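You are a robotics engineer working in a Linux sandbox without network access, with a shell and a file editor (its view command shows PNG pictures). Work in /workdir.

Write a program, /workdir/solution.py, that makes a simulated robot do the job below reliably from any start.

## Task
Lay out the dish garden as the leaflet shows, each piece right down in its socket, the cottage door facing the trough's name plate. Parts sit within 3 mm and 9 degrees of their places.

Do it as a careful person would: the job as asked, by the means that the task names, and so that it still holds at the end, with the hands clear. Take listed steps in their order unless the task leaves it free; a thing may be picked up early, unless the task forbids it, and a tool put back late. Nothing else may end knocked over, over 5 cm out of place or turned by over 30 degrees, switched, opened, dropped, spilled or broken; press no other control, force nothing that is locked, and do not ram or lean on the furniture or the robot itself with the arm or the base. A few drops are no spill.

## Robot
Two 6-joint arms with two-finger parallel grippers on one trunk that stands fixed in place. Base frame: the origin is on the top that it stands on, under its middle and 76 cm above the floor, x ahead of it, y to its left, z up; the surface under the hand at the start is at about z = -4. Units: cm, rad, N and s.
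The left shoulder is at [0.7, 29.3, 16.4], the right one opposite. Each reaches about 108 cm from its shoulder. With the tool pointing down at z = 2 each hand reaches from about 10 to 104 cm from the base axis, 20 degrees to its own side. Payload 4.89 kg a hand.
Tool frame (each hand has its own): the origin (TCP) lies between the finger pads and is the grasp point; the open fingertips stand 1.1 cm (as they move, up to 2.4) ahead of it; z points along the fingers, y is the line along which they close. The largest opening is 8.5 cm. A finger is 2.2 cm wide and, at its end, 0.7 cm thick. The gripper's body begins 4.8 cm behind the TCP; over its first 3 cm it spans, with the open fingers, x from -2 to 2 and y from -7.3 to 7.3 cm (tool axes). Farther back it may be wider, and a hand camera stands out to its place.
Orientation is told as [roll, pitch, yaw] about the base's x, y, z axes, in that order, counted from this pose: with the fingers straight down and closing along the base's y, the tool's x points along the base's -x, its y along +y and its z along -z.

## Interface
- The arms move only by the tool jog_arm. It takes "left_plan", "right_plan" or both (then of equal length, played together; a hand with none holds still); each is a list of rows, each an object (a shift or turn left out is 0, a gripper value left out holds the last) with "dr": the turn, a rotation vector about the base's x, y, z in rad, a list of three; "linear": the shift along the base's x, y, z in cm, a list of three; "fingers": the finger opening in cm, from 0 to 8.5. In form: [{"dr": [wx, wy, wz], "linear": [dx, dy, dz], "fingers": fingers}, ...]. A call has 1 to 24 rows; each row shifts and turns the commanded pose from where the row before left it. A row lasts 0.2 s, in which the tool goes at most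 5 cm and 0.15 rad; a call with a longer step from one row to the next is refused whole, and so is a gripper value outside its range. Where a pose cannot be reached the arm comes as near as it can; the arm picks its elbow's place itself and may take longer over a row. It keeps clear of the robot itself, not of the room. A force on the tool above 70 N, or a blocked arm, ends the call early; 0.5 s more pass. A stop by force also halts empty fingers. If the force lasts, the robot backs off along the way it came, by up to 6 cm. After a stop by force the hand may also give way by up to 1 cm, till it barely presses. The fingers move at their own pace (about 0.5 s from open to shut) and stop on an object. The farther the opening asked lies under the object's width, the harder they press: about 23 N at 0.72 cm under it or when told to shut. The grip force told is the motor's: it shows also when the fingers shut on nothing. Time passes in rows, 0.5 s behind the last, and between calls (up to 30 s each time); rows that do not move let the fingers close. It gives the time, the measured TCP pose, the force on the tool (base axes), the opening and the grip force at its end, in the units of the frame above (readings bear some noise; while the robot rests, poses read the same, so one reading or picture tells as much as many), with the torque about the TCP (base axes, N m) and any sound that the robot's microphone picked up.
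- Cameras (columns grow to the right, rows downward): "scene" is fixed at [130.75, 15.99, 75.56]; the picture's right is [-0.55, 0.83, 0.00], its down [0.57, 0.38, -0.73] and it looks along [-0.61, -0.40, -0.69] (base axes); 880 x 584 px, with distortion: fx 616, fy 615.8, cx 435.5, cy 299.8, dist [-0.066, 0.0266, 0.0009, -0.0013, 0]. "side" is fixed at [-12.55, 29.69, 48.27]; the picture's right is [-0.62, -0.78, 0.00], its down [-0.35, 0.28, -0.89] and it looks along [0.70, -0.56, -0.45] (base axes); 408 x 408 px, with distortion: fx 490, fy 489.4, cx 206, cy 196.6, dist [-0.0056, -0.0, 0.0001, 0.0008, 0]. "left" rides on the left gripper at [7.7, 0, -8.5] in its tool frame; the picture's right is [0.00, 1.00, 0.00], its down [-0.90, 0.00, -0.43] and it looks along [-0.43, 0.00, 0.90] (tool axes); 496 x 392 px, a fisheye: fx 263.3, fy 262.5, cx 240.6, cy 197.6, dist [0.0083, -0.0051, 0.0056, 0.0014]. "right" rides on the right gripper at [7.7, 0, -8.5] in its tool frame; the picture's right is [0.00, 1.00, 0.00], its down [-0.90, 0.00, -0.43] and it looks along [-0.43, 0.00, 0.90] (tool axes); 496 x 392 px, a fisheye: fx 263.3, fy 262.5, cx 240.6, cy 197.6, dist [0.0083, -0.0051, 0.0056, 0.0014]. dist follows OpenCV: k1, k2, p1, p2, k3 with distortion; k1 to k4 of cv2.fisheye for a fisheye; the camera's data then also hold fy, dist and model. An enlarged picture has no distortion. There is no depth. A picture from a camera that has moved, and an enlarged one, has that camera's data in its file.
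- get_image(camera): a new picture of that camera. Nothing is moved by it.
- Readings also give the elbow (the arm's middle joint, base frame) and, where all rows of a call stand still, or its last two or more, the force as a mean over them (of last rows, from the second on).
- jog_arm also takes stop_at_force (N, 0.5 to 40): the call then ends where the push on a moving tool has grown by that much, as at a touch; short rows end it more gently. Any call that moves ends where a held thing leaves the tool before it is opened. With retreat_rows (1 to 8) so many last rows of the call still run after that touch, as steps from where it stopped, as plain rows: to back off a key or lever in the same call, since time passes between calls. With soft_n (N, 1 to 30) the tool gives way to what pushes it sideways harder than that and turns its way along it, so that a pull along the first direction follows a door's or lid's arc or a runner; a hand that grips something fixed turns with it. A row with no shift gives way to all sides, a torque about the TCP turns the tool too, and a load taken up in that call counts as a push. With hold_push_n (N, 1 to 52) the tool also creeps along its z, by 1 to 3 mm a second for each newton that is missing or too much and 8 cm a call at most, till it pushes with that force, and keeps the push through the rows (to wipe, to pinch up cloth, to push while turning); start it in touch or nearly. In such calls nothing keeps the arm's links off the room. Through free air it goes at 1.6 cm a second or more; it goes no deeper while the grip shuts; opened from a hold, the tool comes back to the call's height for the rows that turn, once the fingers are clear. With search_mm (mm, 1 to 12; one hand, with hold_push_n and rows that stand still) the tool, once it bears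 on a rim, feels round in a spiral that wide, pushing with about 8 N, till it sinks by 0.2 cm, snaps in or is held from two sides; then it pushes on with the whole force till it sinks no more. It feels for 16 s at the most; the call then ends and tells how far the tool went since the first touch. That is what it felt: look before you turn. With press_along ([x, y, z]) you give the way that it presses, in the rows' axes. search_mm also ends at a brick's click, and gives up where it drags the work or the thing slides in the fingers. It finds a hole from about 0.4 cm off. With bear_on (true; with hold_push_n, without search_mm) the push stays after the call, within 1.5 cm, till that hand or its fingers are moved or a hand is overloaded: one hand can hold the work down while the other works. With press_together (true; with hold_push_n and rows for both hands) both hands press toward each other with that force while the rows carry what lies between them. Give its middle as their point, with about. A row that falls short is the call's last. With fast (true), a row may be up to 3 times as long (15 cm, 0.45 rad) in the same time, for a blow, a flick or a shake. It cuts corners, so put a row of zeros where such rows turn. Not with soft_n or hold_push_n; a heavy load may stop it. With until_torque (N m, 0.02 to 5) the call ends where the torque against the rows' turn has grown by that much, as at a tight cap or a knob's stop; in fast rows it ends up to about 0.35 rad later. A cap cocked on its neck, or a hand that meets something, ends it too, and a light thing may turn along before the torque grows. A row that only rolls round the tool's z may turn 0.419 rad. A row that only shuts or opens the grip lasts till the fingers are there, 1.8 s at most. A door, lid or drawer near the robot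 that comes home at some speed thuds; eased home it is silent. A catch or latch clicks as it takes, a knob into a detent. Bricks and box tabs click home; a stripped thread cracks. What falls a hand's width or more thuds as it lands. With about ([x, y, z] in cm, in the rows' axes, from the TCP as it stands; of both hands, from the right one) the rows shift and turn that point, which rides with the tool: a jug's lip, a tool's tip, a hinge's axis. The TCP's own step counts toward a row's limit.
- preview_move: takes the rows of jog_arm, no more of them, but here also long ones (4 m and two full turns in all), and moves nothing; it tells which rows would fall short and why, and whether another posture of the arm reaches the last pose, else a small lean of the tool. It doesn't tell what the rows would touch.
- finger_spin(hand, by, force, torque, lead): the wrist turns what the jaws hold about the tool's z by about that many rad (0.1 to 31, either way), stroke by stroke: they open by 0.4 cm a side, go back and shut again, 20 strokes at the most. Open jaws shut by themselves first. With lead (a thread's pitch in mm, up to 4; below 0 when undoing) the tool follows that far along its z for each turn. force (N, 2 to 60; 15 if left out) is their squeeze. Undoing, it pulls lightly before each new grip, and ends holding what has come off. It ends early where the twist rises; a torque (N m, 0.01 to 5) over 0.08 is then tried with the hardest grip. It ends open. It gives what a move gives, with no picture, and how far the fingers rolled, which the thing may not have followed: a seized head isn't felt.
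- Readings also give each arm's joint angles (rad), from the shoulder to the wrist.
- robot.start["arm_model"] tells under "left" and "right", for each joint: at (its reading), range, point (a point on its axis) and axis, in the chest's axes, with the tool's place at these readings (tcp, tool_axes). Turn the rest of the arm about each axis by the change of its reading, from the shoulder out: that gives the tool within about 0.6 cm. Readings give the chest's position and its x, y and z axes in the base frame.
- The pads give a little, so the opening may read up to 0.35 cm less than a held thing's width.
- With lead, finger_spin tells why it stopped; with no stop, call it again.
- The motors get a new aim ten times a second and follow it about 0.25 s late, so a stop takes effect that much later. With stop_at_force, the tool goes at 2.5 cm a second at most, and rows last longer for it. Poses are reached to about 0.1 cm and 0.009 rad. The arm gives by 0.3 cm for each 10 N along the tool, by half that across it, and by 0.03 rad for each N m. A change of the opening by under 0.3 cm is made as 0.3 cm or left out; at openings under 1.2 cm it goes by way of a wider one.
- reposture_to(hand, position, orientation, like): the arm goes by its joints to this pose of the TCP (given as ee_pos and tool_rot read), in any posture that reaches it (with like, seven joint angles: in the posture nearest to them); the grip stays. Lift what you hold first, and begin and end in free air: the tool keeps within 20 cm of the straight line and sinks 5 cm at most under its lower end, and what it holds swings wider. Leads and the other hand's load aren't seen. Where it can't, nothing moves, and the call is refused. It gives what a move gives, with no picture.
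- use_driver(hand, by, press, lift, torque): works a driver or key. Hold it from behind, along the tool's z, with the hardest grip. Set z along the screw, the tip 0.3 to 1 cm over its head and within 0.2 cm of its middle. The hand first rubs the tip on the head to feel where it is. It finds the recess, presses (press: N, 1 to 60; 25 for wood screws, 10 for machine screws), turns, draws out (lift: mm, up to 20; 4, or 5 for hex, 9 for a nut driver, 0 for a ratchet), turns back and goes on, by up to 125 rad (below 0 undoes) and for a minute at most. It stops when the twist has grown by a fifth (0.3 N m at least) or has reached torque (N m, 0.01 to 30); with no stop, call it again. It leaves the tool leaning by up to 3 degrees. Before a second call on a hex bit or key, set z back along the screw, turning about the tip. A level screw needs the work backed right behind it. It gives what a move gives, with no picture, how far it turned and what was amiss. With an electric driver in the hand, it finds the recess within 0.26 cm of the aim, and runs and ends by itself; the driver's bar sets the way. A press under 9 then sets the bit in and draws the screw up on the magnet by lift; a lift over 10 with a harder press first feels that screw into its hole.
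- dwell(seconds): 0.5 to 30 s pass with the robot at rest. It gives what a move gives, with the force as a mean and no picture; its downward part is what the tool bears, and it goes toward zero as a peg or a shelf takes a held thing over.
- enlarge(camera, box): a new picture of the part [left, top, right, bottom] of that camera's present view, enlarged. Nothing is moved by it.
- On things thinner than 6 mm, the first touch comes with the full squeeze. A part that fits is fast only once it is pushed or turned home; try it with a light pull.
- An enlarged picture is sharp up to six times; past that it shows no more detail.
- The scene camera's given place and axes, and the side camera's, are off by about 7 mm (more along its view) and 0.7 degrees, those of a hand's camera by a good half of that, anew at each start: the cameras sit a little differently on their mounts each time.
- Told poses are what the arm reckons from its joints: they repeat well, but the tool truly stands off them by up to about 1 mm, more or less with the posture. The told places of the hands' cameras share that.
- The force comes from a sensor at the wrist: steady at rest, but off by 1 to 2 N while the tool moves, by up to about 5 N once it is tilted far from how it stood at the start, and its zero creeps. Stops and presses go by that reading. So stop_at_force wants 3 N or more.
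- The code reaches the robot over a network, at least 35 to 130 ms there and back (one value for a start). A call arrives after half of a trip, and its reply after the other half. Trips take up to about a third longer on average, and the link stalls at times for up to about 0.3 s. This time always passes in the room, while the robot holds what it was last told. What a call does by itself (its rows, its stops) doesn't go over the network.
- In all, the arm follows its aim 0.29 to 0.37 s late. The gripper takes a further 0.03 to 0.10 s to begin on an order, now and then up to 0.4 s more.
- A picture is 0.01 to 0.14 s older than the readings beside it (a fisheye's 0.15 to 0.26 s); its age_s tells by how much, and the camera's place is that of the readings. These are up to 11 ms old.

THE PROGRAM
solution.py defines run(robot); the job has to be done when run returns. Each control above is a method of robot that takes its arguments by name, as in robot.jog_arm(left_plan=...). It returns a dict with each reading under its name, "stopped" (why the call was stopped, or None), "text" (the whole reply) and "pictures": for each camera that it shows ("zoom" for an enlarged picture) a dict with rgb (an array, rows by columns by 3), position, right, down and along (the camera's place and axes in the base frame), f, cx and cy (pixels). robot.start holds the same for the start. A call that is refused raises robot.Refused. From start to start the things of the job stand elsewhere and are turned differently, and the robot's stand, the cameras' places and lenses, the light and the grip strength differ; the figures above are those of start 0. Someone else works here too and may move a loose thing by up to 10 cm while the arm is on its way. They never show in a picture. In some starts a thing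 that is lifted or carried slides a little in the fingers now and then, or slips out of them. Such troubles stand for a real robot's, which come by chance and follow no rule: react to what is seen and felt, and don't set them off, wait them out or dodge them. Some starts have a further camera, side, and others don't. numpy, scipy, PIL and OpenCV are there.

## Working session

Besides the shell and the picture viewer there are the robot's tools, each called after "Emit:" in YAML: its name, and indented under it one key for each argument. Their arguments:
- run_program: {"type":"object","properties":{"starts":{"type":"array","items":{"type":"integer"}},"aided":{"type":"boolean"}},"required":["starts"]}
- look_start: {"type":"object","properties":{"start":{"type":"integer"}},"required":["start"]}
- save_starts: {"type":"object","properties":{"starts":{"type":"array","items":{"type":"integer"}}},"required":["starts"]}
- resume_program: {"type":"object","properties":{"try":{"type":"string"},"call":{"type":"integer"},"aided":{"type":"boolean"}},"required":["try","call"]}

Start 0 reads:
clock: 0.0
left_ee_pos: [55.67, 6.86, 33.06]
left_tool_rot: [0.0, -0.004, -0.002]
left_force: [0.0, 0.0, 0.0]
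left_moment: [0.0, 0.0, 0.0]
left_opening: 8.53
left_grasp_force: 0.1
left_joint angles: [0.394, 0.241, 0.0, 1.342, 1.585, 1.573, 0.393]
left_elbow: [15.1, 37.5, 57.7]
right_ee_pos: [28.34, -26.57, 26.46]
right_tool_rot: [0.0, 0.0, 0.0]
right_force: [0.0, 0.0, 0.0]
right_moment: [0.0, 0.0, 0.0]
right_opening: 8.53
right_grasp_force: 0.1
right_joint angles: [0.089, -0.646, 0.0, 2.208, 1.562, 1.571, 0.089]
right_elbow: [-19.6, -43.6, 50.31]
chest position: [0.0, -0.01, 16.41]
chest axes: [[1.0, 0.0, 0.0], [0.0, 1.0, 0.0], [0.0, 0.0, 1.0]]
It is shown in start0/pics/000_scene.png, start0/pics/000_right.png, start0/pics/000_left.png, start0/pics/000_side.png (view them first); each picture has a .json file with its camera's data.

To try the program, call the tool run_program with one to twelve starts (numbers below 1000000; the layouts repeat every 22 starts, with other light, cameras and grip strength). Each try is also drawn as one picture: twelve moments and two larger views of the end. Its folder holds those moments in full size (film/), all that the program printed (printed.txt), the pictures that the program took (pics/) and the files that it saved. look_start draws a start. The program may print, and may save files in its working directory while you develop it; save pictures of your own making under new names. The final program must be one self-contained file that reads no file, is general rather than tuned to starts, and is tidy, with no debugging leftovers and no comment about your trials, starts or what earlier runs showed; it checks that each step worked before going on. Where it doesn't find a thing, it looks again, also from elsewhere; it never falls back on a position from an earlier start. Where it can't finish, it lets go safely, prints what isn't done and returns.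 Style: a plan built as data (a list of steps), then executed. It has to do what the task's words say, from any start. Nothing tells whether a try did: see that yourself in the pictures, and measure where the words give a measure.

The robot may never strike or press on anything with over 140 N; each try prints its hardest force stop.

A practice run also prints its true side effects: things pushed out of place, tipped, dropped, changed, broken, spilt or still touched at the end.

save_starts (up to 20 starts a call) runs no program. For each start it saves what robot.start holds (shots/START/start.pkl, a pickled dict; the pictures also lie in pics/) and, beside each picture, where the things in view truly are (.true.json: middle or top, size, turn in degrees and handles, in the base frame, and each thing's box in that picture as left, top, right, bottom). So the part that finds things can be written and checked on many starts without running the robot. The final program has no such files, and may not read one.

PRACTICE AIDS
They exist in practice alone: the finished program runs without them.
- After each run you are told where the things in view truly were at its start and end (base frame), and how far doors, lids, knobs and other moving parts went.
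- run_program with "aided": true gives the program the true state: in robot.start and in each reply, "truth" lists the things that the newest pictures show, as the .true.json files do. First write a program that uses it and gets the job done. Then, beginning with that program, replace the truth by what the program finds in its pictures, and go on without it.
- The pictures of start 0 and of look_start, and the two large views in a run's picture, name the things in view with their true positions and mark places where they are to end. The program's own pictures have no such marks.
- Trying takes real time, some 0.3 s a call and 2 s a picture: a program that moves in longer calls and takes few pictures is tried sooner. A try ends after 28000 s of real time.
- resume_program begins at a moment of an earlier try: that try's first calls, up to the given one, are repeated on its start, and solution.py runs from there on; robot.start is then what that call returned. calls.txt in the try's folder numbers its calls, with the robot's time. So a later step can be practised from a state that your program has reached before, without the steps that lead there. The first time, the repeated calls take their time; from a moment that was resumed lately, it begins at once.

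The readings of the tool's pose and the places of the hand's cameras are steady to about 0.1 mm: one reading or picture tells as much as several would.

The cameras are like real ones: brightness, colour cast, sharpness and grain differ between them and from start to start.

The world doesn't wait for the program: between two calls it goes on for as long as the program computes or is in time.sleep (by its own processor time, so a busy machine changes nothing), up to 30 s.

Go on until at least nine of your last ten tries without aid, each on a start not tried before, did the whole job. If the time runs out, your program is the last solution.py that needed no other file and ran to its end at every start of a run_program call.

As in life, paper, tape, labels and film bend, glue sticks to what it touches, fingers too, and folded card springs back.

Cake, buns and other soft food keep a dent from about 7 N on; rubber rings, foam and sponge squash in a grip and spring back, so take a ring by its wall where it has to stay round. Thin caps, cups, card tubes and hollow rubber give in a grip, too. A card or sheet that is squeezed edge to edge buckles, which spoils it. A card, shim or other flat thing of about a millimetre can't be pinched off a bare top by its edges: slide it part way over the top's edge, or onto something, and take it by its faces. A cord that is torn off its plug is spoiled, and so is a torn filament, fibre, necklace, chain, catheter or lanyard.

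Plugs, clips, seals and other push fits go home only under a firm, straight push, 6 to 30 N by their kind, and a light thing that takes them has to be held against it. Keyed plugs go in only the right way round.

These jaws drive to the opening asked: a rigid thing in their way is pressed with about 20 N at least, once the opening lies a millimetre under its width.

```bash
cd /workdir; ls -laR . | head -50; cat start0/pics/*.json; nproc; python3 -c "import cv2, scipy, numpy; print(cv2.__version__, scipy.__version__, numpy.__version__)"
```

```text
.:
total 16
drwxr-xr-x  4 agent agent 4096 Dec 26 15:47 .
drwxr-xr-x 22 root  root  4096 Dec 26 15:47 ..
drwxr-xr-x  2 agent agent 4096 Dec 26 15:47 pics
drwxr-xr-x  3 agent agent 4096 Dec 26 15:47 start0

./pics:
total 8
drwxr-xr-x 2 agent agent 4096 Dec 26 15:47 .
drwxr-xr-x 4 agent agent 4096 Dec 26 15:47 ..

./start0:
total 12
drwxr-xr-x 3 agent agent 4096 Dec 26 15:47 .
drwxr-xr-x 4 agent agent 4096 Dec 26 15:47 ..
drwxr-xr-x 2 agent agent 4096 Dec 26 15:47 pics

./start0/pics:
total 1764
drwxr-xr-x 2 agent agent   4096 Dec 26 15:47 .
drwxr-xr-x 3 agent agent   4096 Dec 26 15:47 ..
-rw-r--r-- 1 agent agent    267 Jan  1  1970 000_left.json
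-rw-r--r-- 1 agent agent 332206 Jan  1  1970 000_left.png
-rw-r--r-- 1 agent agent    269 Jan  1  1970 000_right.json
-rw-r--r-- 1 agent agent 282936 Jan  1  1970 000_right.png
-rw-r--r-- 1 agent agent    274 Jan  1  1970 000_scene.json
-rw-r--r-- 1 agent agent 890861 Jan  1  1970 000_scene.png
-rw-r--r-- 1 agent agent    272 Jan  1  1970 000_side.json
-rw-r--r-- 1 agent agent 264735 Jan  1  1970 000_side.png
{"position": [47.91, 6.93, 41.51], "right": [0.0004, 1.0, 0.0005], "down": [0.9014, -0.0005, 0.4329], "along": [0.4329, 0.0003, -0.9014], "f": 263.3, "cx": 240.6, "cy": 197.6, "fy": 262.5, "dist": [0.0083, -0.0051, 0.0056, 0.0014], "model": "fisheye", "age_s": 0.222}{"position": [20.63, -26.58, 34.95], "right": [-0.0004, 1.0, 0.0003], "down": [0.9027, 0.0003, 0.4304], "along": [0.4304, 0.0004, -0.9027], "f": 263.3, "cx": 240.6, "cy": 197.6, "fy": 262.5, "dist": [0.0083, -0.0051, 0.0056, 0.0014], "model": "fisheye", "age_s": 0.222}{"position": [130.75, 15.99, 75.56], "right": [-0.5506, 0.8348, 0.0], "down": [0.5736, 0.3783, -0.7266], "along": [-0.6065, -0.4001, -0.6871], "f": 616.0, "cx": 435.5, "cy": 299.8, "fy": 615.8, "dist": [-0.066, 0.0266, 0.0009, -0.0013, 0], "model": "radial", "age_s": 0.114}{"position": [-12.55, 29.69, 48.27], "right": [-0.6234, -0.7819, 0.0], "down": [-0.349, 0.2782, -0.8949], "along": [0.6997, -0.5579, -0.4463], "f": 490.0, "cx": 206.0, "cy": 196.6, "fy": 489.4, "dist": [-0.0056, -0.0, 0.0001, 0.0008, 0], "model": "radial", "age_s": 0.103}2
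4.12.0 1.16.1 2.3.5
```

View /workdir/start0/pics/000_scene.png

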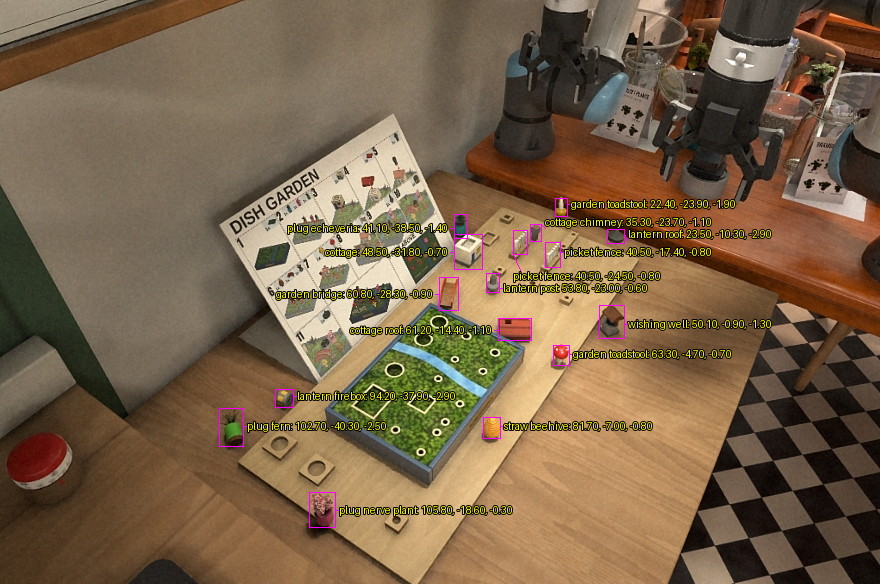

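View /workdir/start0/pics/000_right.png

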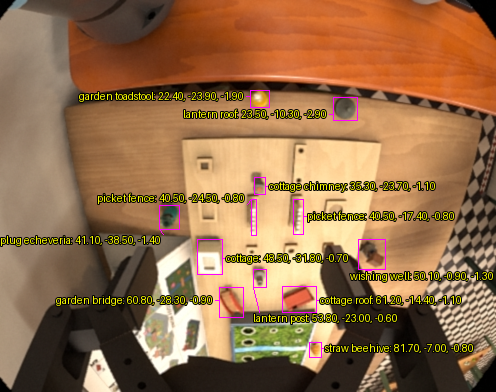

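View /workdir/start0/pics/000_left.png

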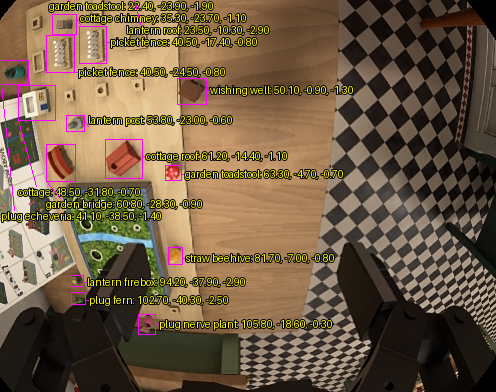

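View /workdir/start0/pics/000_side.png

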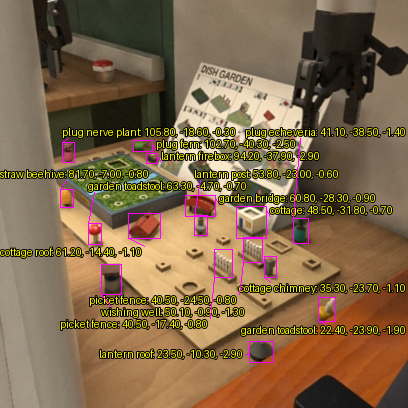

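Emit:
save_starts:
  starts: [0,1,2,3,4,5,6,7,8,9,10,11,12,13,14,15,16,17,18,19]

```text
shots/0: start.pkl, pics/000_scene.true.json, pics/000_right.true.json, pics/000_left.true.json, pics/000_side.true.json
shots/1: start.pkl, pics/000_scene.true.json, pics/000_right.true.json, pics/000_left.true.json, pics/000_side.true.json
shots/2: start.pkl, pics/000_scene.true.json, pics/000_right.true.json, pics/000_left.true.json, pics/000_side.true.json
shots/3: start.pkl, pics/000_scene.true.json, pics/000_right.true.json, pics/000_left.true.json, pics/000_side.true.json
shots/4: start.pkl, pics/000_scene.true.json, pics/000_right.true.json, pics/000_left.true.json, pics/000_side.true.json
shots/5: start.pkl, pics/000_scene.true.json, pics/000_right.true.json, pics/000_left.true.json, pics/000_side.true.json
shots/6: start.pkl, pics/000_scene.true.json, pics/000_right.true.json, pics/000_left.true.json, pics/000_side.true.json
shots/7: start.pkl, pics/000_scene.true.json, pics/000_right.true.json, pics/000_left.true.json, pics/000_side.true.json
shots/8: start.pkl, pics/000_scene.true.json, pics/000_right.true.json, pics/000_left.true.json, pics/000_side.true.json
shots/9: start.pkl, pics/000_scene.true.json, pics/000_right.true.json, pics/000_left.true.json, pics/000_side.true.json
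shots/10: start.pkl, pics/000_scene.true.json, pics/000_right.true.json, pics/000_left.true.json, pics/000_side.true.json
shots/11: start.pkl, pics/000_scene.true.json, pics/000_right.true.json, pics/000_left.true.json, pics/000_side.true.json
shots/12: start.pkl, pics/000_scene.true.json, pics/000_right.true.json, pics/000_left.true.json, pics/000_side.true.json
shots/13: start.pkl, pics/000_scene.true.json, pics/000_right.true.json, pics/000_left.true.json, pics/000_side.true.json
shots/14: start.pkl, pics/000_scene.true.json, pics/000_right.true.json, pics/000_left.true.json, pics/000_side.true.json
shots/15: start.pkl, pics/000_scene.true.json, pics/000_right.true.json, pics/000_left.true.json, pics/000_side.true.json
shots/16: start.pkl, pics/000_scene.true.json, pics/000_right.true.json, pics/000_left.true.json, pics/000_side.true.json
shots/17: start.pkl, pics/000_scene.true.json, pics/000_right.true.json, pics/000_left.true.json, pics/000_side.true.json
shots/18: start.pkl, pics/000_scene.true.json, pics/000_right.true.json, pics/000_left.true.json, pics/000_side.true.json
shots/19: start.pkl, pics/000_scene.true.json, pics/000_right.true.json, pics/000_left.true.json, pics/000_side.true.json
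```

Emit:
save_starts:
  starts: [20,21,22,23,24,25,26,27,28,29,30,31,32,33,34,35,36,37,38,39]

```text
shots/20: start.pkl, pics/000_scene.true.json, pics/000_right.true.json, pics/000_left.true.json, pics/000_side.true.json
shots/21: start.pkl, pics/000_scene.true.json, pics/000_right.true.json, pics/000_left.true.json, pics/000_side.true.json
shots/22: start.pkl, pics/000_scene.true.json, pics/000_right.true.json, pics/000_left.true.json, pics/000_side.true.json
shots/23: start.pkl, pics/000_scene.true.json, pics/000_right.true.json, pics/000_left.true.json, pics/000_side.true.json
shots/24: start.pkl, pics/000_scene.true.json, pics/000_right.true.json, pics/000_left.true.json, pics/000_side.true.json
shots/25: start.pkl, pics/000_scene.true.json, pics/000_right.true.json, pics/000_left.true.json, pics/000_side.true.json
shots/26: start.pkl, pics/000_scene.true.json, pics/000_right.true.json, pics/000_left.true.json, pics/000_side.true.json
shots/27: start.pkl, pics/000_scene.true.json, pics/000_right.true.json, pics/000_left.true.json, pics/000_side.true.json
shots/28: start.pkl, pics/000_scene.true.json, pics/000_right.true.json, pics/000_left.true.json, pics/000_side.true.json
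shots/29: start.pkl, pics/000_scene.true.json, pics/000_right.true.json, pics/000_left.true.json, pics/000_side.true.json
shots/30: start.pkl, pics/000_scene.true.json, pics/000_right.true.json, pics/000_left.true.json, pics/000_side.true.json
shots/31: start.pkl, pics/000_scene.true.json, pics/000_right.true.json, pics/000_left.true.json, pics/000_side.true.json
shots/32: start.pkl, pics/000_scene.true.json, pics/000_right.true.json, pics/000_left.true.json, pics/000_side.true.json
shots/33: start.pkl, pics/000_scene.true.json, pics/000_right.true.json, pics/000_left.true.json, pics/000_side.true.json
shots/34: start.pkl, pics/000_scene.true.json, pics/000_right.true.json, pics/000_left.true.json, pics/000_side.true.json
shots/35: start.pkl, pics/000_scene.true.json, pics/000_right.true.json, pics/000_left.true.json, pics/000_side.true.json
shots/36: start.pkl, pics/000_scene.true.json, pics/000_right.true.json, pics/000_left.true.json, pics/000_side.true.json
shots/37: start.pkl, pics/000_scene.true.json, pics/000_right.true.json, pics/000_left.true.json, pics/000_side.true.json
shots/38: start.pkl, pics/000_scene.true.json, pics/000_right.true.json, pics/000_left.true.json, pics/000_side.true.json
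shots/39: start.pkl, pics/000_scene.true.json, pics/000_right.true.json, pics/000_left.true.json, pics/000_side.true.json
```

```bash
cd /workdir; ls -la shots/0 shots/0/pics; cat shots/0/pics/000_scene.true.json; python3 -c "
import pickle
d=pickle.load(open('shots/0/start.pkl','rb'))
for k,v in d.items():
    if k=='pictures':
        for c,p in v.items(): print(c,{a:(b.shape if a=='rgb' else b) for a,b in p.items()})
    else: print(k,repr(v))
"
```

```text
shots/0:
total 3152
drwxr-xr-x  3 agent agent    4096 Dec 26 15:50 .
drwxr-xr-x 42 agent agent    4096 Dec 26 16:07 ..
drwxr-xr-x  2 agent agent    4096 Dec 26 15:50 pics
-rw-r--r--  1 agent agent 3213128 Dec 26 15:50 start.pkl

shots/0/pics:
total 1752
drwxr-xr-x 2 agent agent   4096 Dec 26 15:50 .
drwxr-xr-x 3 agent agent   4096 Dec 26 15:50 ..
-rw-r--r-- 1 agent agent    267 Jan  1  1970 000_left.json
-rw-r--r-- 1 agent agent 308920 Jan  1  1970 000_left.png
-rw-r--r-- 1 agent agent   2628 Jan  1  1970 000_left.true.json
-rw-r--r-- 1 agent agent    269 Jan  1  1970 000_right.json
-rw-r--r-- 1 agent agent 271602 Jan  1  1970 000_right.png
-rw-r--r-- 1 agent agent   2540 Jan  1  1970 000_right.true.json
-rw-r--r-- 1 agent agent    274 Jan  1  1970 000_scene.json
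-rw-r--r-- 1 agent agent 911055 Jan  1  1970 000_scene.png
-rw-r--r-- 1 agent agent   2658 Jan  1  1970 000_scene.true.json
-rw-r--r-- 1 agent agent    272 Jan  1  1970 000_side.json
-rw-r--r-- 1 agent agent 251832 Jan  1  1970 000_side.png
-rw-r--r-- 1 agent agent   2653 Jan  1  1970 000_side.true.json
{"time_s": 0.0, "things": [{"name": "cottage", "centre": [48.5, -31.8, -0.7], "size": [4.6, 3.6, 4.2], "yaw": -180.0, "tilt": 0, "foot_top_z": [-2.8, 1.4], "box": [454, 234, 482, 269]}, {"name": "cottage roof", "centre": [61.2, -14.4, -1.1], "size": [5.4, 4.4, 3.3], "yaw": -57.0, "tilt": 0, "foot_top_z": [-2.8, 0.5], "box": [498, 318, 531, 340]}, {"name": "cottage chimney", "centre": [35.3, -23.7, -1.1], "size": [1.4, 1.4, 3.4], "yaw": -9.0, "tilt": 0, "foot_top_z": [-2.8, 0.6], "box": [530, 224, 541, 241]}, {"name": "plug fern", "centre": [102.7, -40.3, -2.5], "size": [3.7, 3.3, 5.9], "yaw": -37.0, "tilt": 85, "foot_top_z": [-5.3, 0.2], "box": [219, 408, 243, 446]}, {"name": "garden toadstool", "centre": [63.3, -4.7, -0.7], "size": [2.5, 2.5, 4.2], "yaw": 103.0, "tilt": 0, "foot_top_z": [-2.8, 1.5], "box": [553, 345, 569, 365]}, {"name": "picket fence", "centre": [40.5, -24.5, -0.8], "size": [4.6, 0.6, 4.0], "yaw": -180.0, "tilt": 0, "foot_top_z": [-2.8, 1.2], "box": [513, 230, 527, 254]}, {"name": "wishing well", "centre": [50.1, -0.9, -1.3], "size": [3.0, 2.6, 5.3], "yaw": -122.0, "tilt": 0, "foot_top_z": [-4.0, 1.3], "box": [599, 305, 624, 338]}, {"name": "plug nerve plant", "centre": [105.8, -18.6, -0.3], "size": [3.3, 3.3, 4.9], "yaw": 171.0, "tilt": 0, "foot_top_z": [-2.8, 2.1], "box": [309, 492, 335, 527]}, {"name": "lantern post", "centre": [53.8, -23.0, -0.6], "size": [2.4, 2.4, 4.3], "yaw": -140.0, "tilt": 0, "foot_top_z": [-2.8, 1.5], "box": [486, 273, 499, 292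]}, {"name": "picket fence", "centre": [40.5, -17.4, -0.8], "size": [4.6, 0.6, 4.0], "yaw": 180.0, "tilt": 0, "foot_top_z": [-2.8, 1.2], "box": [545, 242, 560, 267]}, {"name": "garden bridge", "centre": [60.8, -28.3, -0.9], "size": [6.2, 2.4, 3.8], "yaw": 23.0, "tilt": 0, "foot_top_z": [-2.8, 1.0], "box": [439, 277, 458, 310]}, {"name": "lantern firebox", "centre": [94.2, -37.9, -2.9], "size": [2.3, 2.3, 2.4], "yaw": -175.0, "tilt": 90, "foot_top_z": [-4.4, -1.3], "box": [275, 389, 293, 407]}, {"name": "garden toadstool", "centre": [22.4, -23.9, -1.9], "size": [2.5, 2.5, 4.2], "yaw": 147.0, "tilt": 163, "foot_top_z": [-4.4, 0.5], "box": [555, 198, 567, 216]}, {"name": "plug echeveria", "centre": [41.1, -38.5, -1.4], "size": [2.9, 2.6, 5.2], "yaw": -36.0, "tilt": 0, "foot_top_z": [-4.0, 1.2], "box": [454, 214, 467, 238]}, {"name": "lantern roof", "centre": [23.5, -10.3, -2.9], "size": [3.4, 3.4, 2.2], "yaw": 147.0, "tilt": 0, "foot_top_z": [-4.0, -1.8], "box": [607, 229, 624, 243]}, {"name": "straw beehive", "centre": [81.7, -7.0, -0.8], "size": [2.6, 2.6, 4.1], "yaw": -170.0, "tilt": 0, "foot_top_z": [-2.8, 1.3], "box": [483, 417, 500, 438]}]}stopped None
text 'clock: 0.0\nleft_ee_pos: [55.67, 6.86, 33.06]\nleft_tool_rot: [0.0, -0.004, -0.002]\nleft_force: [0.0, 0.0, 0.0]\nleft_moment: [0.0, 0.0, 0.0]\nleft_opening: 8.53\nleft_grasp_force: 0.1\nleft_joint angles: [0.394, 0.241, 0.0, 1.342, 1.585, 1.573, 0.393]\nleft_elbow: [15.1, 37.5, 57.7]\nright_ee_pos: [28.34, -26.57, 26.46]\nright_tool_rot: [0.0, 0.0, 0.0]\nright_force: [0.0, 0.0, 0.0]\nright_moment: [0.0, 0.0, 0.0]\nright_opening: 8.53\nright_grasp_force: 0.1\nright_joint angles: [0.089, -0.646, 0.0, 2.208, 1.562, 1.571, 0.089]\nright_elbow: [-19.6, -43.6, 50.31]\nchest position: [0.0, -0.01, 16.41]\nchest axes: [[1.0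, 0.0, 0.0], [0.0, 1.0, 0.0], [0.0, 0.0, 1.0]]'
clock 0.0
left_ee_pos [55.67, 6.86, 33.06]
left_tool_rot [0.0, -0.004, -0.002]
left_force [0.0, 0.0, 0.0]
left_moment [0.0, 0.0, 0.0]
left_opening 8.53
left_grasp_force 0.1
left_joint angles [0.394, 0.241, 0.0, 1.342, 1.585, 1.573, 0.393]
left_elbow [15.1, 37.5, 57.7]
right_ee_pos [28.34, -26.57, 26.46]
right_tool_rot [0.0, 0.0, 0.0]
right_force [0.0, 0.0, 0.0]
right_moment [0.0, 0.0, 0.0]
right_opening 8.53
right_grasp_force 0.1
right_joint angles [0.089, -0.646, 0.0, 2.208, 1.562, 1.571, 0.089]
right_elbow [-19.6, -43.6, 50.31]
chest position [0.0, -0.01, 16.41]
chest axes [[1.0, 0.0, 0.0], [0.0, 1.0, 0.0], [0.0, 0.0, 1.0]]
scene {'position': array([130.75,  15.99,  75.56]), 'right': array([-0.5506,  0.8348,  0.    ]), 'down': array([ 0.5736,  0.3783, -0.7266]), 'along': array([-0.6065, -0.4001, -0.6871]), 'f': 616.0, 'cx': 435.5, 'cy': 299.8, 'fy': 615.8, 'dist': array([-0.066 ,  0.0266,  0.0009, -0.0013,  0.    ]), 'model': 'radial', 'age_s': 0.114, 'rgb': (584, 880, 3)}
right {'position': array([ 20.63, -26.58,  34.95]), 'right': array([-4.e-04,  1.e+00,  3.e-04]), 'down': array([9.027e-01, 3.000e-04, 4.304e-01]), 'along': array([ 4.304e-01,  4.000e-04, -9.027e-01]), 'f': 263.3, 'cx': 240.6, 'cy': 197.6, 'fy': 262.5, 'dist': array([ 0.0083, -0.0051,  0.0056,  0.0014]), 'model': 'fisheye', 'age_s': 0.222, 'rgb': (392, 496, 3)}
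left {'position': array([47.91,  6.93, 41.51]), 'right': array([4.e-04, 1.e+00, 5.e-04]), 'down': array([ 9.014e-01, -5.000e-04,  4.329e-01]), 'along': array([ 4.329e-01,  3.000e-04, -9.014e-01]), 'f': 263.3, 'cx': 240.6, 'cy': 197.6, 'fy': 262.5, 'dist': array([ 0.0083, -0.0051,  0.0056,  0.0014]), 'model': 'fisheye', 'age_s': 0.222, 'rgb': (392, 496, 3)}
side {'position': array([-12.55,  29.69,  48.27]), 'right': array([-0.6234, -0.7819,  0.    ]), 'down': array([-0.349 ,  0.2782, -0.8949]), 'along': array([ 0.6997, -0.5579, -0.4463]), 'f': 490.0, 'cx': 206.0, 'cy': 196.6, 'fy': 489.4, 'dist': array([-0.0056, -0.    ,  0.0001,  0.0008,  0.    ]), 'model': 'radial', 'age_s': 0.103, 'rgb': (408, 408, 3)}
arm_model {'left': {'at': [0.39392, 0.23998, 0.0, 1.34251, 1.58511, 1.57184, 0.39305], 'range': [[-2.96706, 2.96706], [-1.65806, 1.95477], [0.0, 0.0], [0.03491, 2.86234], [-1.15192, 4.76475], [-2.96706, 2.96706], [-3.05433, 3.05433]], 'point': [[6.0, 42.0, 0.0], [0.7, 29.26, 0.0], [0.7, 29.26, 0.0], [15.06, 37.48, 41.29], [51.26, 22.43, 40.82], [46.38, 10.7, 40.82], [55.64, 6.86, 30.85]], 'axis': [[0.0, 0.0, -1.0], [0.3838, 0.9234, 0.0], [0.0, 0.0, 0.0], [0.3838, 0.9234, 0.0], [-0.3838, -0.9234, 0.0], [0.9234, -0.3838, 0.0025], [-0.0027, 0.0001, 1.0]], 'slides': [False, False, False, False, False, False, False], 'tcp': [55.68, 6.86, 16.65], 'tool_axes': [[-1.0, 0.001, -0.0027], [0.001, 1.0, -0.0001], [0.0027, -0.0001, -1.0]]}, 'right': {'at': [0.08814, -0.6463, 0.0, 2.20854, 1.56259, 1.57115, 0.08849], 'range': [[-2.96706, 2.96706], [-1.65806, 1.95477], [0.0, 0.0], [0.03491, 2.86234], [-1.15192, 4.76475], [-2.96706, 2.96706], [-3.05433, 3.05433]], 'point': [[6.0, -42.0, 0.0], [4.78, -28.25, 0.0], [4.78, -28.25, 0.0], [-19.56, -43.56, 33.93], [19.49, -40.1, 34.27], [18.37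, -27.45, 34.27], [28.34, -26.58, 24.27]], 'axis': [[0.0, 0.0, 1.0], [-0.0881, 0.9961, 0.0], [0.0, 0.0, 0.0], [-0.0881, 0.9961, 0.0], [0.0881, -0.9961, 0.0], [-0.9961, -0.0881, -0.0003], [0.0003, -0.0003, -1.0]], 'slides': [False, False, False, False, False, False, False], 'tcp': [28.34, -26.58, 10.07], 'tool_axes': [[-1.0, 0.0002, -0.0003], [0.0002, 1.0, -0.0003], [0.0003, -0.0003, -1.0]]}}
```

```bash
cd /workdir; mkdir -p v; python3 -c "
import cv2,numpy as np
for k in range(0,24,6):
    ims=[cv2.imread(f'shots/{i}/pics/000_scene.png') for i in range(k,k+6)]
    print([i.shape for i in ims])
    ims=[cv2.putText(cv2.resize(im,(880,584)),str(k+j),(10,30),0,1,(0,255,255),2) for j,im in enumerate(ims)]
    cv2.imwrite(f'v/m{k}.png',np.vstack([np.hstack(ims[i:i+2]) for i in (0,2,4)]))
"
```

```text
[(584, 880, 3), (584, 880, 3), (584, 880, 3), (584, 880, 3), (584, 880, 3), (584, 880, 3)]
[(584, 880, 3), (584, 880, 3), (584, 880, 3), (584, 880, 3), (584, 880, 3), (584, 880, 3)]
[(584, 880, 3), (584, 880, 3), (584, 880, 3), (584, 880, 3), (584, 880, 3), (584, 880, 3)]
[(584, 880, 3), (584, 880, 3), (584, 880, 3), (584, 880, 3), (584, 880, 3), (584, 880, 3)]
```

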